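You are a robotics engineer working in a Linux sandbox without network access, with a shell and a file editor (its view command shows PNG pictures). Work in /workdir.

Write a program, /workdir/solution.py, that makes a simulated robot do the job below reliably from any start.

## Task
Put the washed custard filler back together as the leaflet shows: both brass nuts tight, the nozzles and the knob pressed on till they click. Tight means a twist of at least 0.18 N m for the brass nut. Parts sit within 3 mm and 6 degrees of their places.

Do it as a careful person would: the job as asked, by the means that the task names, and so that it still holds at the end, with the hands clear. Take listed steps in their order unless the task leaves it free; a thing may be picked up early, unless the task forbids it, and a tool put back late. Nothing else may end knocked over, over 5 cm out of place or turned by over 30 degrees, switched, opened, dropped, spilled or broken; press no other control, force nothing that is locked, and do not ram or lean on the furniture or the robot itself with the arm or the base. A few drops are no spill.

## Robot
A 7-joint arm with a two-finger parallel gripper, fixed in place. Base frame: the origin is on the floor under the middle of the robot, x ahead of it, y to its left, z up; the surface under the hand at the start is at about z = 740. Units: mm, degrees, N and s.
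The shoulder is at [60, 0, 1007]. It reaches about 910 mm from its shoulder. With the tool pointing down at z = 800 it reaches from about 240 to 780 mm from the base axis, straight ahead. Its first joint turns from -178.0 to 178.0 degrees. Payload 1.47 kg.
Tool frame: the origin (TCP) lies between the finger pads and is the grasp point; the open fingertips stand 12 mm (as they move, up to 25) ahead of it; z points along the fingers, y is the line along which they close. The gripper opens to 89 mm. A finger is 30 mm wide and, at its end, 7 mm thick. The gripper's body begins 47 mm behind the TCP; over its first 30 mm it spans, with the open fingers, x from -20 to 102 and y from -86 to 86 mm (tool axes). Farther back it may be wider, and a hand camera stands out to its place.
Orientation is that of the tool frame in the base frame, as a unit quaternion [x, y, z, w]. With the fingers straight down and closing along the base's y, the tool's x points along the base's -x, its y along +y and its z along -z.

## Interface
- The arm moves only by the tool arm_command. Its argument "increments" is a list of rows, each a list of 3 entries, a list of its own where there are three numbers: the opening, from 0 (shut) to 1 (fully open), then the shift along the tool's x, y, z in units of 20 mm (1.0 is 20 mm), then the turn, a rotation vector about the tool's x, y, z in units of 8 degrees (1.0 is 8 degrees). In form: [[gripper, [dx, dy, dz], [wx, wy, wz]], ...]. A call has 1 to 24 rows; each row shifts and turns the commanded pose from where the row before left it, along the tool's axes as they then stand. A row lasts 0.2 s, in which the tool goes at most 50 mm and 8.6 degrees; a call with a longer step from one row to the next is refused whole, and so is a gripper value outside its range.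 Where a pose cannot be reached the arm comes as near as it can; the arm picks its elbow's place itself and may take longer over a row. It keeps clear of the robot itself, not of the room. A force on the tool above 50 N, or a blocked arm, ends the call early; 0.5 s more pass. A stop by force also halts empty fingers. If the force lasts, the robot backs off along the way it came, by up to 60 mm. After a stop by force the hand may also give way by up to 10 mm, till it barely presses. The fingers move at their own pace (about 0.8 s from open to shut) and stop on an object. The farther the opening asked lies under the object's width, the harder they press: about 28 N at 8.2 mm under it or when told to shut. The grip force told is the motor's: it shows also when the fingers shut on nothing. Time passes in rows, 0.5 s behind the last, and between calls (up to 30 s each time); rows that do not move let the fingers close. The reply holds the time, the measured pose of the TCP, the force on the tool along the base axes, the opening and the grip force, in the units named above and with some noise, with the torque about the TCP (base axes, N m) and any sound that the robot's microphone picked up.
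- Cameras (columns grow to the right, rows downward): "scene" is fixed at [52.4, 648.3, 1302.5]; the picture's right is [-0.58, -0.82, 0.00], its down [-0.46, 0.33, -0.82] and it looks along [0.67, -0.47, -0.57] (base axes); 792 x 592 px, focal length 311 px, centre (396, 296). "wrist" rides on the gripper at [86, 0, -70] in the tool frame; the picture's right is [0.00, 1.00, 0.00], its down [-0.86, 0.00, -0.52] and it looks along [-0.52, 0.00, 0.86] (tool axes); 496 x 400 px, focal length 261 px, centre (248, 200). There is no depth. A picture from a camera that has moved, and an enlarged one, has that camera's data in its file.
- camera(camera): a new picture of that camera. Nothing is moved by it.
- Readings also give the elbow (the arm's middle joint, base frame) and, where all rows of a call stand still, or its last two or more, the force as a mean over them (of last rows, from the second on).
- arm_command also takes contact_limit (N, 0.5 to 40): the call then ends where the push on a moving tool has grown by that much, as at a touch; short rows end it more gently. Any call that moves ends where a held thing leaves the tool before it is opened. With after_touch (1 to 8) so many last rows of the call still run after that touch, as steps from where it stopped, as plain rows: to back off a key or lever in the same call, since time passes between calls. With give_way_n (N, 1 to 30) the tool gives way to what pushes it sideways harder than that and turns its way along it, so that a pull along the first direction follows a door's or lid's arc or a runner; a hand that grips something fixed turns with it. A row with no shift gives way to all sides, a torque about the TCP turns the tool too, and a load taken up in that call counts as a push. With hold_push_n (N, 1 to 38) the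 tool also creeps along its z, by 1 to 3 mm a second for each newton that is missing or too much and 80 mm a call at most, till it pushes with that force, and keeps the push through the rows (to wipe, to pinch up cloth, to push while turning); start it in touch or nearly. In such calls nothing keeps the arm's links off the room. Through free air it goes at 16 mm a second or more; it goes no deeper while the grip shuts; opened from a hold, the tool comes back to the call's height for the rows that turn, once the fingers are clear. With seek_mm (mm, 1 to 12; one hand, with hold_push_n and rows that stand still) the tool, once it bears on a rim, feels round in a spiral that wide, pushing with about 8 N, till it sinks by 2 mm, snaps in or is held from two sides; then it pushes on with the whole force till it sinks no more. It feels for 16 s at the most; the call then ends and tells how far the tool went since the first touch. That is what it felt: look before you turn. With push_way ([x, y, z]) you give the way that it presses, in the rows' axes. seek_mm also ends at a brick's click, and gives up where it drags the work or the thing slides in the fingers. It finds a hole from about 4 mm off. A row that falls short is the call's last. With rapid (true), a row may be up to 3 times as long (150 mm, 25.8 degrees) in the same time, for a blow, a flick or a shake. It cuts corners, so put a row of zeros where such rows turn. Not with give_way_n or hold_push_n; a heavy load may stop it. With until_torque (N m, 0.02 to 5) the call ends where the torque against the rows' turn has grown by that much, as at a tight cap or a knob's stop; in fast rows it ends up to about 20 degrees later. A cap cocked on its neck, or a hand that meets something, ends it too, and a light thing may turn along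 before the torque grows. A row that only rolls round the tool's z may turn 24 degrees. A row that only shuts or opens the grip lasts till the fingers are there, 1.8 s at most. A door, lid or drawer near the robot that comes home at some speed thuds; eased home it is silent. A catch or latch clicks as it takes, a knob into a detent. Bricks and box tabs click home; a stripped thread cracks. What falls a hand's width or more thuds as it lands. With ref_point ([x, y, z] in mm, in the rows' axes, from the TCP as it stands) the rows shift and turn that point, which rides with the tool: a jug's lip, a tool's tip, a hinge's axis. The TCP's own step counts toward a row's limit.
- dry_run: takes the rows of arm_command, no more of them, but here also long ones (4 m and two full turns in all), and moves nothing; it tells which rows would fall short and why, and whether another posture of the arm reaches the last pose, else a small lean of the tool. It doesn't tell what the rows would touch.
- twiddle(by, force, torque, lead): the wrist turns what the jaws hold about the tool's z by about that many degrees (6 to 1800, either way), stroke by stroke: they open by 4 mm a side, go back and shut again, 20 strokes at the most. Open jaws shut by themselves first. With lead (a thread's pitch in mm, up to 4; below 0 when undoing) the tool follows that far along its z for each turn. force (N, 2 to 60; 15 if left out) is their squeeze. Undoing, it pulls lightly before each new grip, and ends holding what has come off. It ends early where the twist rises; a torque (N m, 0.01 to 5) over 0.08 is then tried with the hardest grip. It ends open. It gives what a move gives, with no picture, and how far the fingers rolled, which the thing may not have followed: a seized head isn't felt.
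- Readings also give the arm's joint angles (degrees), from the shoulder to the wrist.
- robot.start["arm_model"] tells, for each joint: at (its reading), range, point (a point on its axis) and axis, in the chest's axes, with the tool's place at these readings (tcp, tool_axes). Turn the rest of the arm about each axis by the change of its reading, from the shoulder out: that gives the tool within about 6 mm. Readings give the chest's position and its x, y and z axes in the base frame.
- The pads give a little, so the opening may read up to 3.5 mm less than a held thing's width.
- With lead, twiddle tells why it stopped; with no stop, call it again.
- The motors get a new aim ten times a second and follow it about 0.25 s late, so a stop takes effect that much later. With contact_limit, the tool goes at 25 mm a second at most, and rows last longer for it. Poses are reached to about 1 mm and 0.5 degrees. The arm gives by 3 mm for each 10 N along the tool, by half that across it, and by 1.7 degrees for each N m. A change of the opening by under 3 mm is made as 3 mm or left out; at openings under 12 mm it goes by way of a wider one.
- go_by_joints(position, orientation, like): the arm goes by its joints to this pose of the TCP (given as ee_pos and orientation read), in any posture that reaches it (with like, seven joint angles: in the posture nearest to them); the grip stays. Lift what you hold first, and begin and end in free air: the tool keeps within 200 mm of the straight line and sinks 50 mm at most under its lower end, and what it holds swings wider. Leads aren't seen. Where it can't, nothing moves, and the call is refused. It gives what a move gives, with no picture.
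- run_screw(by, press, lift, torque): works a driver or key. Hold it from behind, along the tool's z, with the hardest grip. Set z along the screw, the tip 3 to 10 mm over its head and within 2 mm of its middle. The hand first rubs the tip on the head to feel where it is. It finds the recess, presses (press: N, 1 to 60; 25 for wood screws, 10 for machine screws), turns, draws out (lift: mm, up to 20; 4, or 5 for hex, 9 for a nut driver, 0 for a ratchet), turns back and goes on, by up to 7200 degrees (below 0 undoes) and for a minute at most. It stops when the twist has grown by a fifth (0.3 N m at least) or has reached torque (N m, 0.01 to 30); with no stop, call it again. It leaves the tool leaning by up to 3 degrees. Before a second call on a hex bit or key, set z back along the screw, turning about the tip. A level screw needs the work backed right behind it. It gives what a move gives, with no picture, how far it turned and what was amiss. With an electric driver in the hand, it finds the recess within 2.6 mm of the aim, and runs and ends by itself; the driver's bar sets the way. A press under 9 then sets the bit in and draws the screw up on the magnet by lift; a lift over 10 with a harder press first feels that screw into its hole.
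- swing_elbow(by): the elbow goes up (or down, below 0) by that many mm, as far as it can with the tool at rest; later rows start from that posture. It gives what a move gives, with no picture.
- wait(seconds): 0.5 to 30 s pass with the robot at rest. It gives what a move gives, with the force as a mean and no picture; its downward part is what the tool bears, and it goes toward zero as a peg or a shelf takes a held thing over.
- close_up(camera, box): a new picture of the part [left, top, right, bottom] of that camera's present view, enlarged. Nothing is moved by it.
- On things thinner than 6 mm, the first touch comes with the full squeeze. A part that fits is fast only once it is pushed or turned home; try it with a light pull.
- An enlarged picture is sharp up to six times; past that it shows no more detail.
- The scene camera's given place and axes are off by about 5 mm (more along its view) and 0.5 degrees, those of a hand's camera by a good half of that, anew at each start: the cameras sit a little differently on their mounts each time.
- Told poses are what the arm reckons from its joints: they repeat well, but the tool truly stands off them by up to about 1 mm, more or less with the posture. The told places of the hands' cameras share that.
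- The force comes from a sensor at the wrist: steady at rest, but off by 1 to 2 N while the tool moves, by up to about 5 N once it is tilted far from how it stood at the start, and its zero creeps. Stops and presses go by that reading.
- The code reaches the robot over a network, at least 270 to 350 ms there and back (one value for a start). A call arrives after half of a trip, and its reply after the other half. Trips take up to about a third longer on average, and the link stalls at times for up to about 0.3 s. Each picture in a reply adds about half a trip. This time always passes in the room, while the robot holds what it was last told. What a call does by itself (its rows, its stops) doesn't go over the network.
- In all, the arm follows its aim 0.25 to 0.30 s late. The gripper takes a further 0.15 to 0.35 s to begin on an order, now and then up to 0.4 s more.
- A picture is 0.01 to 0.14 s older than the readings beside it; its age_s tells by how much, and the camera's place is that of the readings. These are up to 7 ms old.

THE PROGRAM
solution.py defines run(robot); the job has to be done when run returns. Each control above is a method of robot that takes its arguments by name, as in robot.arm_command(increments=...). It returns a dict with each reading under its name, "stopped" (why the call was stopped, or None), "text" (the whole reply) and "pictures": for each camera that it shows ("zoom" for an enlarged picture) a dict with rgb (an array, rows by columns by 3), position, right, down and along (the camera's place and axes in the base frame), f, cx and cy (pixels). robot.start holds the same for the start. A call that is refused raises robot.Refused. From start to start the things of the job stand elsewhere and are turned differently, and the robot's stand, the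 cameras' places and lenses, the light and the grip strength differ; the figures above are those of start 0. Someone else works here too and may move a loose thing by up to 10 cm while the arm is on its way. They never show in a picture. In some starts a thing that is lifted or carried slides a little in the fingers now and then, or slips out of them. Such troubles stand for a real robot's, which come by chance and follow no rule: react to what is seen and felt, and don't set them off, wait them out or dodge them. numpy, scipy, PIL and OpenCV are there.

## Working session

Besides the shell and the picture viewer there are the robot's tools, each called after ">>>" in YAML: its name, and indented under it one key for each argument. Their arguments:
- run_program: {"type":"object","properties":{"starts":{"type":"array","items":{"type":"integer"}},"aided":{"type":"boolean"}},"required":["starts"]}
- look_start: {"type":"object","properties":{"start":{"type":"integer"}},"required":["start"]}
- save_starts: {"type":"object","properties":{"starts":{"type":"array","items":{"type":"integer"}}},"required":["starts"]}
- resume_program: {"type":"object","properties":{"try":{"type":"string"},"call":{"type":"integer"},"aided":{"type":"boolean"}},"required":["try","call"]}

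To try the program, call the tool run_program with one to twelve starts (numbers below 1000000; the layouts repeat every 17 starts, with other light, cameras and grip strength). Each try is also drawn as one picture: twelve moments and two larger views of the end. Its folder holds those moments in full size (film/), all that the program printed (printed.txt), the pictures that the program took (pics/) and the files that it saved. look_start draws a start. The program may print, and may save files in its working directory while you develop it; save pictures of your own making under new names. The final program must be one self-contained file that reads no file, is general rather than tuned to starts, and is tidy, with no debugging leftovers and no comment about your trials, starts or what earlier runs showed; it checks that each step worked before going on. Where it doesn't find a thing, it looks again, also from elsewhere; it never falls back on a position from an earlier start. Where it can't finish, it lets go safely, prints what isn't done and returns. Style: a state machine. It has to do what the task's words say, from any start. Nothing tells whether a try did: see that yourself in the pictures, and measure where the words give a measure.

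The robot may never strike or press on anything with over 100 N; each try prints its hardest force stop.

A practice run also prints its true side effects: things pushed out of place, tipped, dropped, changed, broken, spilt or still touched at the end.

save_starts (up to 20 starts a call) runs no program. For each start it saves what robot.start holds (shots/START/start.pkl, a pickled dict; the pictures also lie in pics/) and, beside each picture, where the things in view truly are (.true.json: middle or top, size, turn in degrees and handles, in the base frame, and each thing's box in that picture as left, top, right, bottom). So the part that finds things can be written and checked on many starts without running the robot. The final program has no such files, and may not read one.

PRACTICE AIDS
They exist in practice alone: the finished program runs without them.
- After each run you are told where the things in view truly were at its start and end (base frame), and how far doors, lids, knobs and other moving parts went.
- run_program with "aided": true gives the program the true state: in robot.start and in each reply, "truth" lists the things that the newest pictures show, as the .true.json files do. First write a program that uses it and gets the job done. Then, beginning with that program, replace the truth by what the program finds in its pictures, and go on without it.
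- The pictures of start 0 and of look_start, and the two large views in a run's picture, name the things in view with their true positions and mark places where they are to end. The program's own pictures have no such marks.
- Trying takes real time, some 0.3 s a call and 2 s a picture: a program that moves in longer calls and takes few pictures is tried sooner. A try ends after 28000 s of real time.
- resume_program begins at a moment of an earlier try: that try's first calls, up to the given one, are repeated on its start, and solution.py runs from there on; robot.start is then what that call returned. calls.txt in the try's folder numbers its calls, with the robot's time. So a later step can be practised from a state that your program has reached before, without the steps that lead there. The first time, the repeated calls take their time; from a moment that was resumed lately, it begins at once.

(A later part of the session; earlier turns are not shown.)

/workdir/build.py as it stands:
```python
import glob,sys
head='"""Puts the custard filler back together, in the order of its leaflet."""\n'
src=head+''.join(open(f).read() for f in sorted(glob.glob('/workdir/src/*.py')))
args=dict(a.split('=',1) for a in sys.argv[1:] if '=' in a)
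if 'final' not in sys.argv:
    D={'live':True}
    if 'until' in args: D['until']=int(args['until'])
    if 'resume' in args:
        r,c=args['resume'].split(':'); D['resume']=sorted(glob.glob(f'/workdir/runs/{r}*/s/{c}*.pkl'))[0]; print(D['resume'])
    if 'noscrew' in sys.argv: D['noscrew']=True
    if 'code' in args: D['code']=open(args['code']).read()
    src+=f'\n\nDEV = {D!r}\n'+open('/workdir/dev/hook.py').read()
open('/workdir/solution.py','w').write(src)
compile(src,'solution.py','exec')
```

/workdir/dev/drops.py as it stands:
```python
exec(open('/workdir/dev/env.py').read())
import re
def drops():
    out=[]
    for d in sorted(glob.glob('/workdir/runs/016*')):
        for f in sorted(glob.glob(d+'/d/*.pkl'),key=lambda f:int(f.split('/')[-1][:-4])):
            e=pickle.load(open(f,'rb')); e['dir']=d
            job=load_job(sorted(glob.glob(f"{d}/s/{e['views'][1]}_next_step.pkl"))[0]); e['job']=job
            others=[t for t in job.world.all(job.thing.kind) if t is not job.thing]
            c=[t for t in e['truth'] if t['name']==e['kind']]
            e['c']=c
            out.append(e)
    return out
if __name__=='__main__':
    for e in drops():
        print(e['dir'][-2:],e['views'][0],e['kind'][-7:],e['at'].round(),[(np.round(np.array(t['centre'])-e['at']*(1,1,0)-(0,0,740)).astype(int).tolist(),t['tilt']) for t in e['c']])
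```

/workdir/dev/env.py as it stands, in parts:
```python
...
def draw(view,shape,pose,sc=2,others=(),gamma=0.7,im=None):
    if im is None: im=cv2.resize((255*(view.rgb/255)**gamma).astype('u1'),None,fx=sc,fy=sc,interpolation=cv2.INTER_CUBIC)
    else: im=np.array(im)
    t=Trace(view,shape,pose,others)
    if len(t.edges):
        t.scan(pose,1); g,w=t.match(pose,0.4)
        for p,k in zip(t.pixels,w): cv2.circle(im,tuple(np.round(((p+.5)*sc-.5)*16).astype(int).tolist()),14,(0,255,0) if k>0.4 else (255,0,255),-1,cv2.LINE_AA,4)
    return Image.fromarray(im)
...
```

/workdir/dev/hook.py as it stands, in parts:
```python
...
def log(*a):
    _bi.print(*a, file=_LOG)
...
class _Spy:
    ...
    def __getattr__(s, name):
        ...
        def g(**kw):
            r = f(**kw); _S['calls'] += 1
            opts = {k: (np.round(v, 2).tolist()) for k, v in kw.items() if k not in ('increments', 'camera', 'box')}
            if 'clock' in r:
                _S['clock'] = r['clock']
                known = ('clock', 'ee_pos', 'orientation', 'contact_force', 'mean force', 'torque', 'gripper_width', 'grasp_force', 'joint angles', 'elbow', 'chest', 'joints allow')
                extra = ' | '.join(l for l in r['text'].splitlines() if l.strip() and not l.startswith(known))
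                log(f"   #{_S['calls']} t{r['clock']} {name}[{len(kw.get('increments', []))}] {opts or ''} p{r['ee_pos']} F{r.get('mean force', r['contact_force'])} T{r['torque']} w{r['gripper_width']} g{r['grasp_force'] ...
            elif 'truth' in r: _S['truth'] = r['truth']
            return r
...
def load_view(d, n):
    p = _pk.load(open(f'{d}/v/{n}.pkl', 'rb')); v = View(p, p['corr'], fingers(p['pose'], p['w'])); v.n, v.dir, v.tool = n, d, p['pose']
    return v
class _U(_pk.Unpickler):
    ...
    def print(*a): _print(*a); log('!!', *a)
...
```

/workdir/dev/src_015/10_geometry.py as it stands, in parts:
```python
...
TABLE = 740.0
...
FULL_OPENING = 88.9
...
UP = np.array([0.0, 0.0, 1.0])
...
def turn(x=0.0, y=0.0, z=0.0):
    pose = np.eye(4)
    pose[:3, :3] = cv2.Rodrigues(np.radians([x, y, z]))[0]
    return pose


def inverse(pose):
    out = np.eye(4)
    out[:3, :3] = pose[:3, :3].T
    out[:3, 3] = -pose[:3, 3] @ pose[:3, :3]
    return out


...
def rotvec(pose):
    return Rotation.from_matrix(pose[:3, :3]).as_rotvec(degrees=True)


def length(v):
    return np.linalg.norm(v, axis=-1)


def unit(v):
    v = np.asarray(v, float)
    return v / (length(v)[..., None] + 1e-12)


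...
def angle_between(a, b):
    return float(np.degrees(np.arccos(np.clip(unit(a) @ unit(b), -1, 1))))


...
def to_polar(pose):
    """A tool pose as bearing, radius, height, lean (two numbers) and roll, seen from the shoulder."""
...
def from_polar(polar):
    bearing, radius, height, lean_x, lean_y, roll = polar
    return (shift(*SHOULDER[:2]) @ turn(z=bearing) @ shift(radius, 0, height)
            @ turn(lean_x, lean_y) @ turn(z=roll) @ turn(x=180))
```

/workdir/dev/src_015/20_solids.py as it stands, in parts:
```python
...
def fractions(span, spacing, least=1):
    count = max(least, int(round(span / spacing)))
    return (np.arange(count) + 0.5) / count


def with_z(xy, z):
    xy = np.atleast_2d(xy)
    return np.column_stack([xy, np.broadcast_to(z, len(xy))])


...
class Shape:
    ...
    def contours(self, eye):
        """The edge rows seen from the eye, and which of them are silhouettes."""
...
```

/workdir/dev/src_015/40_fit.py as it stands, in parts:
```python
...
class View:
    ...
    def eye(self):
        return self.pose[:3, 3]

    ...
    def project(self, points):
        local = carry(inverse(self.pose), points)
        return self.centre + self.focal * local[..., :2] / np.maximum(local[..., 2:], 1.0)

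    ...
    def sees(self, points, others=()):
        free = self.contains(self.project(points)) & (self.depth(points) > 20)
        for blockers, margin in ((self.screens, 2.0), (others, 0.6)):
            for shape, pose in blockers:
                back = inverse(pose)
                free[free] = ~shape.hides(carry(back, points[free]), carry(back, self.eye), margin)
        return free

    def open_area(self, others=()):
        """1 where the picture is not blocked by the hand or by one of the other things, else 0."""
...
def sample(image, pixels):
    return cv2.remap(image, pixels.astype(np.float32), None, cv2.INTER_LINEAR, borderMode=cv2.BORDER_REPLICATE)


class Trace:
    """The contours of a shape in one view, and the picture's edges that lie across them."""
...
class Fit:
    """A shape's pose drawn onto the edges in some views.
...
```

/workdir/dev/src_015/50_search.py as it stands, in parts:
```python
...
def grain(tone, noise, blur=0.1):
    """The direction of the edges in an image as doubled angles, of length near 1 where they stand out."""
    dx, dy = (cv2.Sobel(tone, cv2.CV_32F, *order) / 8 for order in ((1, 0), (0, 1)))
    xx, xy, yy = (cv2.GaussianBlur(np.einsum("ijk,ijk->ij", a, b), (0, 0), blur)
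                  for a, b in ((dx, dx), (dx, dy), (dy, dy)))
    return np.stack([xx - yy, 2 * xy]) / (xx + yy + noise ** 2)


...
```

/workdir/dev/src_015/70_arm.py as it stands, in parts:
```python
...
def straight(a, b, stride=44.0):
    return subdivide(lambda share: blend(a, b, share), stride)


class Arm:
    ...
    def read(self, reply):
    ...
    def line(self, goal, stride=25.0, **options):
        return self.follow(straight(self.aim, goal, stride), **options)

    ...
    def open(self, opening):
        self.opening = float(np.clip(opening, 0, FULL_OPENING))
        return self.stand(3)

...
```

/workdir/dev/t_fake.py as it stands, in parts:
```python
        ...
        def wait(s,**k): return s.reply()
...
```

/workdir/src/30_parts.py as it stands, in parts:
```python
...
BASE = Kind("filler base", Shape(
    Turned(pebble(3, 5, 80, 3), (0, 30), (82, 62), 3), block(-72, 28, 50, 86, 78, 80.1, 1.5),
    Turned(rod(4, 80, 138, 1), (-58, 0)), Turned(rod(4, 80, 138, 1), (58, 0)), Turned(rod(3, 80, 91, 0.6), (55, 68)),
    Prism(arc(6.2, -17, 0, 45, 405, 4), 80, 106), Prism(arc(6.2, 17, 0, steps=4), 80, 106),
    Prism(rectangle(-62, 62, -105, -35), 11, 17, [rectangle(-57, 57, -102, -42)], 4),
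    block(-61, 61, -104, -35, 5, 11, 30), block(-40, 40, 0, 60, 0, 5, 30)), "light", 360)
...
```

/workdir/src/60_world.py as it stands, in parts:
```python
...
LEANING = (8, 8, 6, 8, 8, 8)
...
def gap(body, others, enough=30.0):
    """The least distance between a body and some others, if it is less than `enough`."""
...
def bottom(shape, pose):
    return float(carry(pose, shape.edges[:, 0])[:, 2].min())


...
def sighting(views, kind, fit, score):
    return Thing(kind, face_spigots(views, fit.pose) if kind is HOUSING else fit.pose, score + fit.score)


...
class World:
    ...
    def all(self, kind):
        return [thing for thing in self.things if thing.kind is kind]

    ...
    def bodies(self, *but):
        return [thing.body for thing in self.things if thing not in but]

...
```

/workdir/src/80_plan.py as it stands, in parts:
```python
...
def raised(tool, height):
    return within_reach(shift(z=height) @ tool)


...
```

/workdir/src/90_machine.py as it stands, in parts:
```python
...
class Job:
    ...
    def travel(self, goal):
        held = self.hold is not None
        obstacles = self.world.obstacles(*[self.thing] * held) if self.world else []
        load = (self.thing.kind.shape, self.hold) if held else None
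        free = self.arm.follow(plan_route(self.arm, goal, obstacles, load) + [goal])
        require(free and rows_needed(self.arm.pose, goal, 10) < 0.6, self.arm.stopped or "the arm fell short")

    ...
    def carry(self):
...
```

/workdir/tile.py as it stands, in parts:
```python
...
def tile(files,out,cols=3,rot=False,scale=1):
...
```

View /workdir/runs/016_start24/film.png

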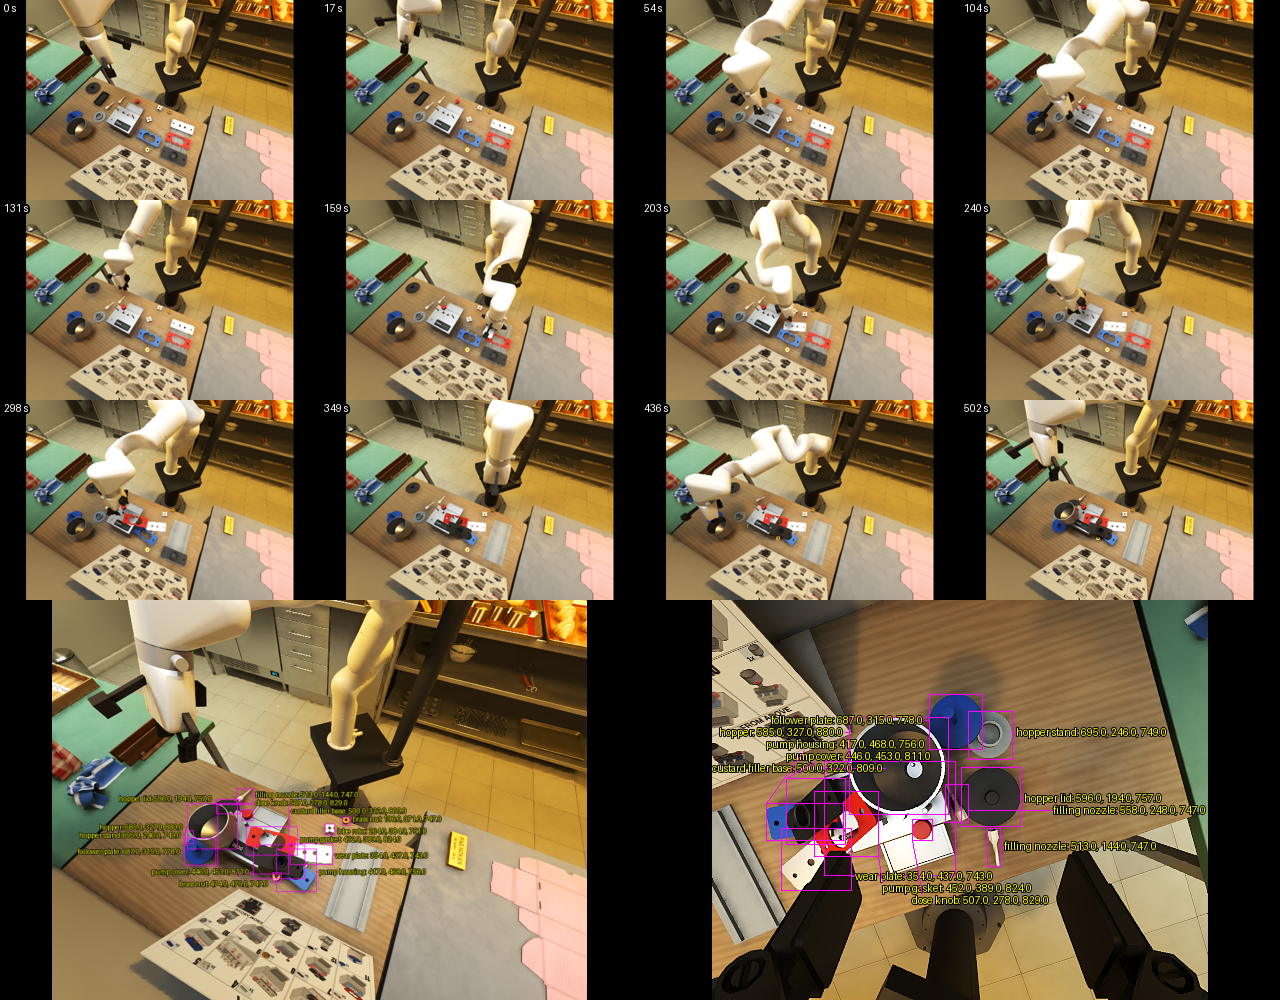

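```bash
cd /workdir && ls runs/016_start24; sed -n 168,175p runs/016_start24/calls.txt | cut -c1-200; grep -E "#16[3-9]|#17[0-5]" runs/016_start24/log.txt | cut -c1-130; python3 - <<'E'
import pickle
s=pickle.load(open('/workdir/shots/7/start.pkl','rb'))
print(s['arm_model']); print(s['text'][:1500])
E
```

```text
calls.txt
d
film
film.png
fits.pkl
log.txt
pics
printed.txt
s
solution.py
v
168 340.4 s arm_command
169 342.0 s arm_command
170 343.8 s arm_command
171 344.9 s arm_command
172 347.2 s arm_command
173 348.8 s arm_command
174 350.4 s arm_command
175 352.9 s arm_command
   #163 t333.3 arm_command[4]  p[425.3, 398.1, 1023.9] F[0.1, -0.6, 0.3] T[0.07, 0.01, 0.01] w88.8 g0.0 J7 -18.6 :: 
   #165 t337.4 arm_command[10]  p[223.3, 374.4, 849.4] F[0.0, -0.4, 0.3] T[0.06, -0.02, 0.0] w39.1 g0.1 J7 -24.7 :: 
   #167 t338.9 arm_command[1]  p[223.6, 374.4, 849.5] F[0.01, -0.41, 0.27] T[0.04, 0.0, 0.0] w39.1 g0.0 J7 -24.7 :: 
   #168 t340.4 arm_command[3]  p[223.6, 374.4, 849.5] F[-0.01, -0.36, 0.29] T[0.04, -0.02, 0.0] w39.1 g0.0 J7 -24.7 :: 
   #169 t342.0 arm_command[4]  p[223.3, 374.3, 930.0] F[0.1, -0.4, 0.1] T[0.06, 0.0, -0.01] w39.1 g0.2 J7 -23.4 :: 
   #170 t343.8 arm_command[6]  p[224.8, 373.0, 960.9] F[0.1, -0.1, 0.2] T[0.01, 0.0, -0.01] w88.8 g0.0 J7 -22.7 :: out of reach, a
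   #171 t344.9 arm_command[1]  p[224.8, 373.0, 960.8] F[0.05, -0.19, 0.15] T[0.01, 0.01, -0.01] w88.8 g0.0 J7 -22.7 :: 
   #172 t347.2 arm_command[3]  p[224.8, 373.0, 960.8] F[0.01, -0.19, 0.11] T[0.02, 0.01, -0.01] w38.9 g0.0 J7 -22.7 :: 
   #173 t348.8 arm_command[4]  p[225.3, 372.0, 1040.5] F[0.3, -0.5, 0.4] T[0.05, 0.02, -0.01] w38.9 g0.1 J7 -19.7 :: 
   #174 t350.4 arm_command[7]  p[225.4, 372.0, 1040.4] F[0.1, -0.6, 0.0] T[0.09, 0.01, -0.01] w88.3 g0.1 J7 -20.0 :: out of reach,
   #175 t352.9 arm_command[3]  p[225.4, 372.0, 1040.4] F[0.0, -0.34, 0.02] T[0.05, -0.02, -0.01] w39.6 g0.0 J7 -20.0 :: 
{'at': [69.57, -36.33, -34.72, 123.47, -19.75, 87.83, -138.83], 'range': [[-175.0, 175.0], [-116.0, 118.0], [-175.0, 175.0], [-3.0, 181.0], [-175.0, 175.0], [-95.0, 178.0], [-175.0, 175.0]], 'point': [[60.0, 0.0, 0.0], [60.0, 0.0, 0.0], [-0.6, -162.7, 236.0], [39.6, -140.5, 261.6], [316.5, 67.0, 321.5], [316.5, 67.0, 321.5], [373.7, 117.0, 224.4]], 'axis': [[0.0, 0.0, 1.0], [-0.9371, 0.3491, 0.0], [-0.2068, -0.5552, 0.8056], [-0.6101, 0.7169, 0.3374], [0.7521, 0.658, -0.0381], [-0.6585, 0.7526, -0.0003], [0.0, -0.0003, -1.0]], 'slides': [False, False, False, False, False, False, False], 'tcp': [373.7, 116.9, 74.7], 'tool_axes': [[-1.0, -0.0002, 0.0], [-0.0002, 1.0, -0.0003], [0.0, -0.0003, -1.0]]}
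clock: 0.0
ee_pos: [373.6, 116.6, 1081.7]
orientation: [0.0, 1.0, 0.0, 0.0]
contact_force: [0.0, 0.0, 0.0]
torque: [0.0, 0.0, 0.0]
gripper_width: 88.8
grasp_force: 0.0
joint angles: [69.6, -36.3, -34.7, 123.5, -19.7, 87.8, -138.8]
elbow: [40.1, -141.0, 1269.2]
chest position: [0.1, 0.0, 1007.0]
chest axes: [[1.0, 0.0, 0.0], [0.0, 1.0, 0.0], [0.0, 0.0, 1.0]]
```

```bash
cd /workdir && ls runs/016_start24/film; python3 -c "
from PIL import Image
import glob
f=sorted(glob.glob('runs/016_start24/film/*'))
ims=[Image.open(x).convert('RGB').resize((594,444)) for x in (f[9],f[7])]
o=Image.new('RGB',(1188,444)); [o.paste(i,(594*k,0)) for k,i in enumerate(ims)]; o.save('/tmp/a.png')"
```

```text
00_0s.png
01_17s.png
02_54s.png
03_104s.png
04_131s.png
05_159s.png
06_203s.png
07_240s.png
08_298s.png
09_349s.png
10_436s.png
11_502s.png
```

View /tmp/a.png

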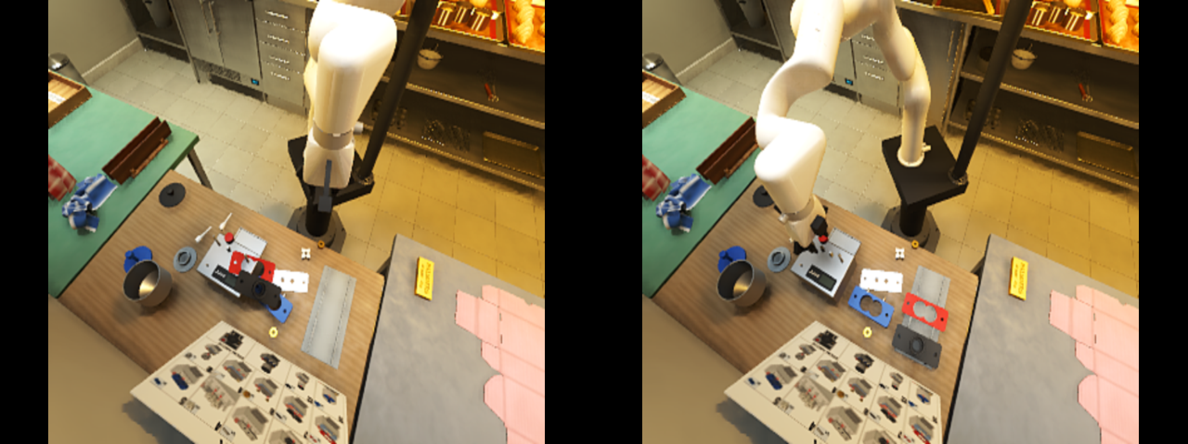

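```bash
cd /workdir && sed -i "s/ J7 {r\['joint angles'\]\[6\]} ::/ J7 {','.join(str(round(x)) for x in r['joint angles'] + r['elbow'])} ::/" dev/hook.py && grep -c "r\['elbow'\]" dev/hook.py && cat > /tmp/c.py <<'E'
def rep(tag,r):
    log(tag, r.get('joint angles'), r.get('elbow'), r['text'][-300:].replace('\n',' | ') if 'elbow' not in r else '')
def dry(poses):
    steps=[inverse(a)@b for a,b in zip([arm.aim,*poses],poses)]
    return robot.dry_run(increments=[[1,(s[:3,3]/20).tolist(),(rotvec(s)/8).tolist()] for s in steps])
arm.opening=FULL_OPENING
rep('start',robot.start)
goal=from_polar([58,373,960,0,-26,0])
rep('dry',dry(straight(arm.aim,goal)))
r=robot.swing_elbow(by=200); arm.read(r); rep('swung',r)
rep('dry',dry(straight(arm.aim,goal)))
arm.line(goal)
for b in (90,118,60,20,-20,-50,-70):
    try: job.travel(from_polar([b,370,1070,0,-24,0]))
    except Setback as e: log('FAIL',b); r=robot.swing_elbow(by=200); arm.read(r)
for b in (-50,-20,20,50,80,100):
    try: job.travel(from_polar([b,280,960,0,0,0]))
    except Setback as e: log('FAIL',b); r=robot.swing_elbow(by=200); arm.read(r)
state=None
E
ls runs/016_start24/s | grep -E "^1(69|70)"; python3 build.py resume=016_start24:169_ code=/tmp/c.py
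```

```text
1
169_search.pkl
170_recover.pkl
/workdir/runs/016_start24/s/169_search.pkl
```

>>> resume_program:
  try: "016_start24"
  call: 169

```text
start 24: the program crashed; ended at 361 s after 18 calls; force stops 0; side effects: fill rotor0 on the floor; fill drip on the floor; picture: runs/017_start24/film.png
truly, at the start (base frame, mm): custard filler base middle [500.0, 322.0, 809.0], turned -46.0 degrees; wear plate middle [187.0, 502.0, 756.0], turned -41.0 degrees; pump gasket middle [247.0, 570.0, 755.0], turned -41.0 degrees; pump cover middle [306.0, 637.0, 765.0], turned -41.0 degrees; pump housing middle [405.0, 492.0, 752.0], turned -45.0 degrees; lobe rotor middle [279.0, 327.0, 751.0], turned 88.0 degrees; lobe rotor middle [376.0, 383.0, 751.0], turned 135.0 degrees; hopper middle [768.0, 322.0, 800.0], turned -152.0 degrees; follower plate middle [852.0, 192.0, 769.0], turned -179.0 degrees; hopper lid middle [719.0, -24.0, 757.0], turned 117.0 degrees; drip tray middle [661.0, 104.0, 750.0], turned 46.0 degrees; brass nut middle [440.0, 557.0, 747.0], turned 94.0 degrees; filling nozzle middle [521.0, 161.0, 747.0], turned -45.0 degrees; brass nut middle [224.0, 376.0, 747.0], turned -24.0 degrees; filling nozzle middle [612.0, 182.0, 747.0], turned -55.0 degrees; dose knob middle [415.0, 217.0, 749.0], turned 121.0 degrees
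truly, at the end (base frame, mm): custard filler base middle [500.0, 322.0, 809.0], turned -46.0 degrees; wear plate middle [354.0, 437.0, 743.0], turned -25.0 degrees; pump gasket middle [452.0, 389.0, 824.0], turned 155.0 degrees; pump cover middle [448.0, 449.0, 813.0], turned -33.0 degrees; pump housing middle [418.0, 469.0, 756.0], turned -54.0 degrees; lobe rotor middle [264.0, 384.0, 751.0], turned 24.0 degrees; hopper middle [768.0, 322.0, 800.0], turned -152.0 degrees; follower plate middle [852.0, 192.0, 769.0], turned -179.0 degrees; hopper lid middle [719.0, -24.0, 757.0], turned 117.0 degrees; brass nut middle [440.0, 557.0, 747.0], turned 94.0 degrees; filling nozzle middle [521.0, 161.0, 747.0], turned -45.0 degrees; brass nut middle [196.0, 371.0, 747.0], turned 4.0 degrees; filling nozzle middle [612.0, 182.0, 747.0], turned -55.0 degrees; dose knob middle [507.0, 278.0, 829.0], turned 110.0 degrees; drying board middle [246.0, 569.0, 746.0], turned -41.0 degrees; leaflet middle [504.0, 685.0, 873.0], turned -43.0 degrees
Traceback (most recent call last):
  File "solution.py", line 1735, in run
    env = dict(globals(), job=job, arm=job.arm, robot=robot, state=state); exec(DEV['code'], env); state = env['state']
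                                                                           ~~~~^^^^^^^^^^^^^^^^^^
  File "<string>", line 14, in <module>
  File "solution.py", line 1298, in travel
    free = self.arm.follow(plan_route(self.arm, goal, obstacles, load) + [goal])
  File "solution.py", line 1017, in follow
    if not self.read(self.robot.arm_command(increments=rows, **options)):
                     ~~~~~~~~~~~~~~~~~~~~~~^^^^^^^^^^^^^^^^^^^^^^^^^^^^
  File "solution.py", line 1658, in g
    r = f(**kw); _S['calls'] += 1
Refused: row 1 steps farther than a row can; nothing moved
```

```bash
cd /workdir && cat runs/017*/log.txt | sed -E 's/ F\[.*J7/ J/' | cut -c1-330
```

```text
start [167.8, 32.7, -109.3, 131.3, 34.1, 64.9, -23.4] [-70.1, 78.9, 1263.2] 
dry None None would fall short: row 1, 2, 3, 4 (row 1: the arm would meet the robot's body; short by 16.0 mm and 6.0 degrees; another posture of the arm reaches the last pose)
   #171 t343.7 swing_elbow[0] {'by': 200} p[223.4, 374.6, 929.4] J 174,25,-113,132,26,61,-17,-39,59,1281 :: out of reach, approached as far as the arm can: row 1
swung [174.0, 25.0, -113.0, 132.0, 26.3, 61.1, -17.3] [-38.9, 59.0, 1281.1] 
dry None None would fall short: row 1, 2, 3, 4 (row 1: the arm would meet the robot's body; short by 7.0 mm and 2.0 degrees; another posture of the arm reaches the last pose)
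   #173 t345.8 arm_command[4]  p[229.1, 365.1, 934.0] J 175,32,-116,136,34,60,-24,-74,58,1267 :: out of reach, approached as far as the arm can: row 1 (row 1: the arm would meet the robot's body; short by 7.0 mm and 2.0 degrees)
   #174 t346.8 arm_command[10]  p[229.1, 365.5, 938.3] J 176,33,-117,136,34,61,-24,-75,58,1266 :: out of reach, approached as far as the arm can: row 1 (row 1: the arm would meet the robot's body; short by 30.0 mm and 0.0 degrees)
FAIL 90
   #175 t348.0 swing_elbow[0] {'by': 200} p[229.1, 365.6, 938.2] J 175,33,-117,135,34,61,-24,-75,58,1266 :: out of reach, approached as far as the arm can: row 1
   #176 t349.1 arm_command[13]  p[229.1, 365.6, 938.3] J 175,33,-117,135,34,61,-24,-75,58,1266 :: out of reach, approached as far as the arm can: row 1 (row 1: the arm would meet the robot's body; short by 44.0 mm and 0.0 degrees)
FAIL 118
   #177 t350.2 swing_elbow[0] {'by': 200} p[229.1, 365.6, 938.3] J 175,33,-117,135,34,61,-24,-75,58,1266 :: out of reach, approached as far as the arm can: row 1
   #178 t351.3 arm_command[7]  p[229.1, 365.6, 938.3] J 175,33,-117,135,34,61,-24,-75,58,1266 :: out of reach, approached as far as the arm can: row 1 (row 1: the arm would meet the robot's body; short by 44.0 mm and 0.0 degrees)
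FAIL 60
   #179 t352.4 swing_elbow[0] {'by': 200} p[229.1, 365.6, 938.3] J 175,33,-117,135,34,61,-24,-75,58,1266 :: out of reach, approached as far as the arm can: row 1
   #180 t353.5 arm_command[12]  p[229.1, 365.6, 938.3] J 175,33,-117,135,34,61,-24,-75,58,1266 :: out of reach, approached as far as the arm can: row 1 (row 1: the arm would meet the robot's body; short by 44.0 mm and 0.0 degrees)
FAIL 20
   #181 t354.7 swing_elbow[0] {'by': 200} p[229.1, 365.6, 938.3] J 175,33,-117,135,34,61,-24,-75,58,1266 :: out of reach, approached as far as the arm can: row 1
   #182 t355.8 arm_command[18]  p[229.1, 365.6, 938.3] J 175,33,-117,135,34,61,-24,-75,58,1266 :: out of reach, approached as far as the arm can: row 1 (row 1: the arm would meet the robot's body; short by 44.0 mm and 0.0 degrees)
FAIL -20
   #183 t356.9 swing_elbow[0] {'by': 200} p[229.1, 365.6, 938.3] J 175,33,-117,135,34,61,-24,-75,58,1266 :: out of reach, approached as far as the arm can: row 1
   #184 t358.0 arm_command[23]  p[229.1, 365.6, 938.3] J 175,33,-117,135,34,61,-24,-75,58,1266 :: out of reach, approached as far as the arm can: row 1 (row 1: the arm would meet the robot's body; short by 44.0 mm and 0.0 degrees)
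FAIL -50
   #185 t359.2 swing_elbow[0] {'by': 200} p[229.1, 365.6, 938.3] J 175,33,-117,135,34,61,-24,-75,58,1266 :: out of reach, approached as far as the arm can: row 1
   #186 t360.3 arm_command[24]  p[229.1, 365.6, 938.3] J 175,33,-117,135,34,61,-24,-75,58,1266 :: out of reach, approached as far as the arm can: row 1 (row 1: the arm would meet the robot's body; short by 44.0 mm and 0.0 degrees)
```

```bash
cd /workdir && cat > /tmp/c.py <<'E'
def repose(rise):
    g=raised(arm.pose,rise); p=to_polar(g)
    arm.read(robot.go_by_joints(position=g[:3,3].tolist(),orientation=Rotation.from_matrix(g[:3,:3]).as_quat().tolist(),like=[p[0],0,0,100,0,70,-p[5]]))
arm.opening=FULL_OPENING
try:
    repose(100)
    job.world=None
    for p in [(58,373,1000,0,-26,0),(118,370,1070,0,-24,0),(70,650,980,0,0,90),(75,300,980,0,0,0),(30,520,980,0,0,-90),(-10,650,980,0,-20,0),(-50,370,1070,0,-24,0),(-30,280,980,0,0,0),(40,520,980,20,0,130),(80,650,980,0,0,0),(40,520,980,0,0,0),(70,330,980,0,0,0)]:
        try: job.travel(from_polar(p))
        except Exception as e: log('FAIL',p,e)
except Exception as e: log('EXC',e)
state=None
E
python3 build.py resume=016_start24:169_ code=/tmp/c.py
```

```text
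/workdir/runs/016_start24/s/169_search.pkl
```

>>> resume_program:
  try: "016_start24"
  call: 169

```text
start 24: the program ran to its end; ended at 393 s after 14 calls; force stops 0; side effects: fill rotor0 on the floor; fill drip on the floor; picture: runs/018_start24/film.png
truly, at the start (base frame, mm): custard filler base middle [500.0, 322.0, 809.0], turned -46.0 degrees; wear plate middle [187.0, 502.0, 756.0], turned -41.0 degrees; pump gasket middle [247.0, 570.0, 755.0], turned -41.0 degrees; pump cover middle [306.0, 637.0, 765.0], turned -41.0 degrees; pump housing middle [405.0, 492.0, 752.0], turned -45.0 degrees; lobe rotor middle [279.0, 327.0, 751.0], turned 88.0 degrees; lobe rotor middle [376.0, 383.0, 751.0], turned 135.0 degrees; hopper middle [768.0, 322.0, 800.0], turned -152.0 degrees; follower plate middle [852.0, 192.0, 769.0], turned -179.0 degrees; hopper lid middle [719.0, -24.0, 757.0], turned 117.0 degrees; drip tray middle [661.0, 104.0, 750.0], turned 46.0 degrees; brass nut middle [440.0, 557.0, 747.0], turned 94.0 degrees; filling nozzle middle [521.0, 161.0, 747.0], turned -45.0 degrees; brass nut middle [224.0, 376.0, 747.0], turned -24.0 degrees; filling nozzle middle [612.0, 182.0, 747.0], turned -55.0 degrees; dose knob middle [415.0, 217.0, 749.0], turned 121.0 degrees
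truly, at the end (base frame, mm): custard filler base middle [500.0, 322.0, 809.0], turned -46.0 degrees; wear plate middle [354.0, 437.0, 743.0], turned -25.0 degrees; pump gasket middle [452.0, 389.0, 824.0], turned 155.0 degrees; pump cover middle [448.0, 449.0, 813.0], turned -33.0 degrees; pump housing middle [418.0, 469.0, 756.0], turned -54.0 degrees; lobe rotor middle [535.0, -244.0, 11.0], turned -43.0 degrees; lobe rotor middle [264.0, 384.0, 751.0], turned 24.0 degrees; hopper middle [768.0, 322.0, 800.0], turned -152.0 degrees; follower plate middle [852.0, 192.0, 769.0], turned -179.0 degrees; hopper lid middle [719.0, -24.0, 757.0], turned 117.0 degrees; drip tray middle [340.0, -38.0, 28.0], turned -171.0 degrees; brass nut middle [440.0, 557.0, 747.0], turned 94.0 degrees; filling nozzle middle [521.0, 161.0, 747.0], turned -45.0 degrees; brass nut middle [196.0, 371.0, 747.0], turned 4.0 degrees; filling nozzle middle [612.0, 182.0, 747.0], turned -55.0 degrees; dose knob middle [507.0, 278.0, 829.0], turned 110.0 degrees
left 7 t 393.1 real 59 cpu 1
```

```bash
cd /workdir && cat runs/018*/log.txt | sed -E 's/ F\[.*J7/ J/; s/\{.*\}//' | cut -c1-230
```

```text
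   #170 t345.3 go_by_joints[0]  p[223.5, 374.4, 1030.7] J 65,-14,2,121,0,73,4,51,-16,1304 :: 
   #171 t347.3 arm_command[6]  p[257.7, 315.9, 998.7] J 60,-40,-2,155,-2,38,1,-12,-127,1267 :: 
   #172 t351.6 arm_command[12]  p[-114.3, 326.1, 1070.6] J 146,-44,-21,142,-22,57,18,212,-78,1251 :: 
   #173 t356.1 arm_command[18]  p[282.2, 610.4, 979.4] J 94,46,-46,59,32,86,-104,80,238,1184 :: 
   #174 t359.7 arm_command[14]  p[137.9, 289.8, 979.9] J 118,-44,-35,145,-24,74,23,167,-136,1249 :: 
   #175 t364.6 arm_command[20]  p[510.1, 259.5, 978.1] J 86,18,-64,103,17,69,78,114,111,1278 :: 
   #176 t368.8 arm_command[13]  p[699.7, -112.7, 977.7] J 30,29,-50,94,30,49,-18,229,52,1246 :: 
   #177 t373.7 arm_command[16]  p[297.8, -284.6, 1068.7] J 3,-53,-36,140,-41,67,33,-148,-40,1216 :: 
   #178 t376.3 arm_command[9]  p[302.1, -140.2, 978.8] J 14,-49,-34,147,-26,78,26,-120,-75,1232 :: 
   #179 t382.0 arm_command[24]  p[483.6, 218.8, 979.3] J 120,-31,-88,113,-16,68,-96,181,-102,1259 :: 
   #180 t384.0 arm_command[6]  p[457.9, 333.5, 978.9] J 145,-42,-94,103,-23,71,-115,253,-70,1223 :: 
   #181 t386.4 arm_command[15]  p[384.4, 468.3, 980.1] J 175,-56,-92,88,-44,84,-54,306,33,1172 :: out of reach, approached as far as the arm can: row 7 (row 7: joint 1 at its end (1 is at the shoulder); short by 33.0 mm and 7.0 de
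FAIL (80, 650, 980, 0, 0, 0) the arm fell short
   #182 t390.3 arm_command[15]  p[458.2, 334.2, 979.2] J 154,-32,-99,102,-32,75,23,227,-24,1252 :: 
   #183 t393.1 arm_command[10]  p[173.1, 309.1, 980.1] J 128,-44,-47,139,-32,77,29,201,-117,1241 :: 
!! left 7 t 393.1 real 59 cpu 1
```

```bash
cd /workdir && cat > dev/hunt_new.py <<'E'
def sphere(count):
    """Directions spread evenly all round."""
    z, angle = 1 - 2 * fractions(count, 1), np.pi * (3 - np.sqrt(5)) * np.arange(count)
    return with_z(np.sqrt(1 - z * z)[:, None] * np.stack([np.cos(angle), np.sin(angle)], axis=1), z)


class Swarm:
    """Searches a few views for a thing in any pose: many random poses are rated, and the best ones climb uphill."""
    SIDES, POINTS = sphere(120), 48

    def __init__(self, views, kind, others):
        self.views, self.kind, self.random = views, kind, np.random.default_rng(len(others))
        shape, outlines = kind.shape, []
        for side in self.SIDES:
            edges, silhouette = shape.contours(shape.middle + 400 * side)
            lines = edges[np.int32(fractions(self.POINTS, 1) * len(edges))]
            rim = edges[silhouette][np.int32(fractions(self.POINTS, 2) * silhouette.sum())]
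            out = unit(np.cross(rim[:, 1], side))
            out *= 2.5 * np.sign(np.sum(out * (rim[:, 2] + rim[:, 3]), axis=1))[:, None]
            outlines.append(np.vstack([lines[:, 0], lines[:, 0] + lines[:, 1], rim[:, 0] - out, rim[:, 0] + out]))
        self.outlines = np.float32(outlines - shape.middle)
        self.fields = []
        for view in views:
            fresh = view.open_area()
            colour = view.colour(kind.colour) * (fresh + view.open_area(others)) / 2
            for other in others:
                for pixel in view.project(carry(other[1], Trace(view, *other).edges[:, 0])):
                    cv2.circle(fresh, np.int32(pixel + 0.5).tolist(), 2, 0.2, -1)
            self.fields.append(np.dstack([*grain(view.tone, 4.0, 1.0) * fresh, colour]))

    def blurred(self, blur):
        return [cv2.GaussianBlur(field, (0, 0), blur * view.focal / (view.eye[2] - TABLE))
                for view, field in zip(self.views, self.fields)]

    def rate(self, places, turns, fields, gain=1.0):
        scores, count = np.zeros(len(places)), self.POINTS
        for view, field in zip(self.views, fields):
            sides = np.argmax(((view.eye - places)[:, None] @ turns)[:, 0] @ self.SIDES.T, axis=1)
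            local = self.outlines[sides] @ np.float32(turns.transpose(0, 2, 1) @ view.pose[:3, :3])
            local += np.float32(carry(inverse(view.pose), places))[:, None]
            pixels = np.float32(view.centre) + local[..., :2] * (view.focal / np.maximum(local[..., 2:], 1))
            u, v = np.moveaxis(pixels[:, count:2 * count] - pixels[:, :count], 2, 0)
            edges, colours = sample(field, pixels[:, :count]), sample(field, pixels[:, 2 * count:])[..., 2]
            scores -= gain * np.mean((edges[..., 0] * (u * u - v * v) + edges[..., 1] * 2 * u * v) / (u * u + v * v + 1e-4), axis=1)
            scores += PAR['ci'] * colours[:, :count // 2].mean(axis=1) - PAR['co'] * colours[:, count // 2:].mean(axis=1)
        return scores / len(self.views)

    def search(self, room):
        """The likeliest poses with the middle near one of the points of `room`, as (score, pose) with the best first."""
        shape, random = self.kind.shape, self.random
        odds = np.prod([sample(field, view.project(room[:len(room) // 50 * 50].reshape(50, -1, 3)))[..., 2].ravel() + 1e-3
                        for view, field in zip(self.views, self.blurred(shape.radius / 3))], axis=0, dtype=float) ** (PAR['pow'] / len(self.views))
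        count, blur = PAR['n'], 1 + shape.radius / PAR['b']
        places = room[random.choice(len(odds), count, p=odds / odds.sum())] + random.normal(0, 3, (count, 3))
        turns = Rotation.from_quat(random.normal(size=(count, 4))).as_matrix()
        rests = np.array([(turn(z=yaw) @ flip @ rest)[:3, :3] for rest in self.kind.rests for flip in (np.eye(4), turn(x=180))
                          for yaw in range(360)])
        turns[::2] = Rotation.from_rotvec(random.normal(0, 0.15, (count // 2, 3))).as_matrix() @ random.choice(rests, count // 2)
        fields = self.blurred(blur)
        scores = np.concatenate([self.rate(places[i:i + 10000], turns[i:i + 10000], fields, max(1, blur / PAR['g'])) for i in range(0, count, 10000)])
        for keep, share in ((400, 1), (300, 0.8), (200, 0.6), (140, 0.45), (100, 0.3), (60, 0.2), (40, 0.15)):
            best = np.argsort(-scores)[:keep]
            places, turns, fields = places[best], turns[best], self.blurred(share * blur)
            for _ in range(3):
                step = (share * blur + 0.3) * random.normal(size=(2, keep, 16, 3)) * np.linspace(0, 1.4, 16)[:, None]
                places = (places[:, None] + step[0] * (1, 1, 1.5)).reshape(-1, 3)
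                turns = Rotation.from_rotvec(step[1].reshape(-1, 3) * (2, 2, 1) / shape.radius).as_matrix() @ turns.repeat(16, axis=0)
                scores = self.rate(places, turns, fields, max(1, share * blur / PAR['g']))
                best = scores.reshape(keep, 16).argmax(axis=1) + 16 * np.arange(keep)
                places, turns, scores = places[best], turns[best], scores[best]
        poses = np.tile(np.eye(4), (len(places), 1, 1))
        poses[:, :3, :3], poses[:, :3, 3] = turns, places - turns @ shape.middle
        return [(scores[i], poses[i]) for i in np.argsort(-scores)]


def room(self, shape, others):
    """Points at which the middle of a thing could come to rest: on the table or on other things."""
    step = 5 + shape.radius / 10
    points = np.stack(np.meshgrid(np.arange(-500, 500, step), np.arange(-275, 275, step), np.arange(2, 290, step)), axis=-1)
    points = carry(self.table, points.reshape(-1, 3))
    distance = points[:, 2] - self.floor
    for other, pose in others:
        local = carry(inverse(pose), points)
        near = np.all((local > other.low - shape.radius) & (local < other.high + shape.radius), axis=1)
        distance[near] = np.minimum(distance[near], other.distance(local[near]))
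    return points[(distance > 0) & (distance < 8 + 0.75 * shape.radius)]


def hunt(self, views, kind):
    shape, found = kind.shape, []
    others = [thing.body for thing in self.things if kind is not BASE or not (thing.kind is BASE or thing.mounted)]
    tried = []
    for score, pose in Swarm(views, kind, others).search(room(self, shape, [self.leaflet, *others, *self.supports])):
        if len(tried) < 10 and all(np.abs(shape.distance(carry(inverse(old) @ pose, shape.skin))).max() > 2.5 for old in tried):
            tried.append(pose)
            fit = Fit(views, shape, pose, LEANING, 4, others)
            touch = min(bottom(shape, fit.pose) - self.floor, gap((shape, fit.pose), [self.leaflet, *others]))
            if PAR.get('v'): print('    ', round(score, 2), round(fit.score, 2), carry(fit.pose, shape.middle).round(), round(angle_between(fit.pose[:3, 2], UP)), round(touch, 1))
            if fit.score > 0.25 and -5 < touch < 50:
                t = sighting(views, kind, fit, score); t.fs = fit.score
                found.append(t)
    return max(found, key=lambda thing: thing.score, default=None)
PAR = dict(ci=0.4, co=0.2, pow=3, n=60000, b=15, g=2)
E
cat > dev/t_hunt2.py <<'E'
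__name__='x'
exec(open('/workdir/dev/drops.py').read()); exec(open('/workdir/dev/hunt_new.py').read())
import os
for a in sys.argv[1:]:
    if '=' in a: PAR[a.split('=')[0]]=eval(a.split('=')[1])
E=drops()
def one(i):
    e=E[i]; job=e['job']; W=job.world; kind=job.thing.kind
    W.things=[t for t in W.things if not t.mounted and t is not job.thing]
    views=[load_view(e['dir'],n) for n in e['views']]
    t0=time.time(); t=hunt(W,views,kind)
    err=min(length(t.middle-c['centre']) for c in e['c']) if t else -1
    vis=[int(sum(v.sees(np.array([c['centre']]),W.bodies())[0] for v in views)) for c in e['c']]
    return i,kind.name[-7:],err,(round(t.score,2),round(t.fs,2),round(angle_between(t.pose[:3,2],UP))) if t else None,[c['tilt'] for c in e['c']],vis,round(time.time()-t0,1),t.pose if t else None
ids=PAR.get('ids',range(len(E)))
pid=os.fork()
res=[one(i) for i in list(ids)[(pid==0)::2]]
if pid==0: pickle.dump(res,open('/tmp/half.pkl','wb')); os._exit(0)
os.wait(); res=sorted(res+pickle.load(open('/tmp/half.pkl','rb')),key=lambda r:r[0])
for r in res:
    if PAR.get('all') or not 0<=r[2]<6: print(r[0],r[1],round(r[2],1),*r[3:7])
print('good',sum(0<=r[2]<6 for r in res),len(res),'time',np.mean([r[6] for r in res]))
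if 'ids' not in PAR: pickle.dump(res,open('/tmp/hunt_res.pkl','wb'))
E
OMP_NUM_THREADS=1 OPENBLAS_NUM_THREADS=1 python3 dev/t_hunt2.py all=1
```

```text
0 se knob 3.2 (np.float64(2.03), 0.91, 1) [0] [2] 1.9
1 ip tray 0.9 (np.float64(1.81), 0.85, 163) [13] [2] 2.0
2 r plate -1 None [34] [2] 2.0
3 e rotor 138.3 (np.float64(1.33), 0.45, 85) [90, 0] [2, 1] 2.0
4 housing 0.6 (np.float64(1.68), 0.71, 180) [90] [2] 2.0
5  gasket 1.4 (np.float64(1.8), 0.66, 149) [31] [2] 1.8
6 p cover 0.6 (np.float64(1.62), 0.61, 1) [0] [2] 2.0
7 ass nut 1.3 (np.float64(1.77), 0.7, 4) [0, 0] [2, 1] 1.9
8 ass nut 2.1 (np.float64(1.79), 0.67, 6) [0, 0] [2, 2] 2.1
9  nozzle -1 None [96, 96] [2, 2] 1.9
10 hopper -1 None [90] [2] 2.5
11 r plate -1 None [16] [2] 1.9
12 per lid 5.1 (np.float64(1.82), 0.7, 177) [180] [2] 2.0
13 se knob 2.4 (np.float64(1.9), 0.88, 1) [0] [2] 2.1
14 ip tray -1 None [90] [2] 2.0
15 r plate -1 None [180] [2] 2.0
16 e rotor 4.6 (np.float64(1.59), 0.57, 17) [0, 0] [2, 1] 2.2
17 e rotor -1 None [180, 0] [0, 0] 2.0
18 housing 1.6 (np.float64(1.66), 0.71, 6) [83] [2] 2.3
19  gasket 1.0 (np.float64(1.8), 0.74, 159) [22] [2] 2.0
20 p cover 1.1 (np.float64(1.49), 0.6, 30) [31] [2] 2.2
21 ass nut 149.1 (np.float64(1.41), 0.57, 63) [0, 0] [2, 0] 1.9
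22  nozzle -1 None [96, 96] [0, 2] 2.0
23  nozzle 2.0 (np.float64(1.61), 0.62, 98) [96, 96] [2, 1] 1.9
24 hopper 1.3 (np.float64(1.61), 0.72, 0) [0] [2] 2.5
25 r plate -1 None [13] [2] 2.1
26 per lid 2.4 (np.float64(1.97), 0.79, 1) [0] [2] 2.0
27 se knob 1.6 (np.float64(1.61), 0.64, 176) [0] [2] 2.0
28 ip tray 10.3 (np.float64(1.73), 0.72, 2) [12] [2] 2.1
29 r plate 261.2 (np.float64(1.59), 0.67, 69) [159] [2] 2.0
30 e rotor 130.3 (np.float64(1.35), 0.51, 110) [0, 0] [2, 0] 2.1
31 e rotor 76.4 (np.float64(1.29), 0.6, 103) [0, 180] [1, 2] 2.2
32 housing -1 None [64] [2] 2.1
33  gasket 0.9 (np.float64(1.94), 0.75, 162) [16] [2] 1.9
34 p cover 17.9 (np.float64(1.44), 0.58, 166) [16] [2] 2.0
35 ass nut 5.0 (np.float64(1.92), 0.69, 8) [0, 0] [2, 2] 1.9
36  nozzle 2.3 (np.float64(1.47), 0.59, 77) [96, 77] [0, 2] 1.9
37  nozzle 3.4 (np.float64(1.61), 0.61, 93) [96, 96] [2, 2] 1.8
38 hopper -1 None [87] [2] 2.5
39 r plate -1 None [0] [2] 1.8
40 per lid -1 None [16] [2] 2.0
41 se knob 1.7 (np.float64(1.98), 0.72, 3) [0] [2] 2.0
42 ip tray -1 None [0] [2] 1.9
43 r plate -1 None [31] [2] 2.0
44 e rotor 3.7 (np.float64(1.77), 0.64, 99) [0, 90] [1, 2] 2.0
45 e rotor 2.9 (np.float64(1.75), 0.62, 102) [90, 90] [2, 2] 2.1
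46 housing 2.2 (np.float64(1.65), 0.65, 177) [89] [2] 2.2
47  gasket 1.5 (np.float64(1.92), 0.69, 10) [8] [2] 1.9
48 p cover 1.4 (np.float64(1.37), 0.53, 25) [25] [2] 2.1
49 ass nut 1.8 (np.float64(1.77), 0.69, 174) [0, 0] [0, 2] 2.1
50 ass nut 1.5 (np.float64(1.75), 0.63, 0) [0, 0] [2, 2] 1.9
51  nozzle 113.1 (np.float64(0.97), 0.28, 18) [96, 88] [0, 2] 2.0
52 hopper -1 None [90] [2] 2.4
53 r plate -1 None [13] [2] 1.9
54 per lid 11.9 (np.float64(1.25), 0.32, 155) [180] [2] 2.0
good 29 55 time 2.0363636363636366
```

```bash
cd /workdir && export OMP_NUM_THREADS=1 OPENBLAS_NUM_THREADS=1; python3 dev/t_hunt2.py ids=[15] v=1 | head -5;  python3 dev/t_hunt2.py ids=[39] v=1| head -5; python3 dev/t_hunt2.py ids=[42] v=1| head -5; python3 dev/t_hunt2.py ids=[10] v=1| head -5; cat > dev/t_hv.py <<'E'
__name__='x'
exec(open('/workdir/dev/drops.py').read()); exec(open('/workdir/dev/hunt_new.py').read())
E=drops(); ims=[]
for i in eval(sys.argv[1]):
    e=E[i]; job=e['job']; W=job.world; kind=job.thing.kind
    W.things=[t for t in W.things if not t.mounted and t is not job.thing]
    views=[load_view(e['dir'],n) for n in e['views']]
    S=Swarm(views,kind,W.bodies()); hits=S.search(room(W,kind.shape,[W.leaflet,*W.bodies(),*W.supports]))
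    ims.append(draw(views[0],kind.shape,hits[0][1],1))
    if '-c' in sys.argv: ims.append(Image.fromarray((S.fields[0][...,2]*255).astype('u1')).convert('RGB'))
W_,H=496,340; n=3 if '-c' not in sys.argv else 2
o=Image.new('RGB',(W_*n,H*((len(ims)+n-1)//n)))
for k,im in enumerate(ims): o.paste(im,(k%n*W_,k//n*H))
o.save('/tmp/a.png')
E
python3 dev/t_hv.py [15,39,42] -c
```

```text
     1.18 0.82 [353. 437. 747.] 1 -6.2
     1.17 0.82 [353. 437. 747.] 1 -6.2
     1.17 0.81 [353. 437. 747.] 179 -6.2
     1.16 0.81 [353. 437. 747.] 179 -6.2
     1.15 0.81 [353. 437. 747.] 1 -5.1
     1.32 0.9 [557. 340. 720.] 177 -50.3
     1.31 0.9 [557. 340. 720.] 177 -50.2
     1.31 0.9 [557. 340. 720.] 177 -50.3
     1.31 0.9 [557. 340. 720.] 177 -50.2
     1.31 0.9 [557. 340. 719.] 177 -50.4
     1.01 0.65 [315. 232. 722.] 160 -48.4
     1.01 0.67 [313. 235. 735.] 158 -29.8
     1.01 0.73 [317. 232. 732.] 160 -30.7
     1.01 0.45 [316. 238. 738.] 149 -36.0
     1.0 0.76 [318. 239. 747.] 167 -14.2
     0.79 0.36 [473. 561. 855.] 102 -36.2
     0.78 0.4 [524. 512. 835.] 102 -48.9
     0.77 0.43 [499. 525. 897.] 101 -10.7
     0.77 0.45 [473. 566. 849.] 100 -43.3
     0.77 0.45 [395. 489. 780.] 79 -12.5
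```

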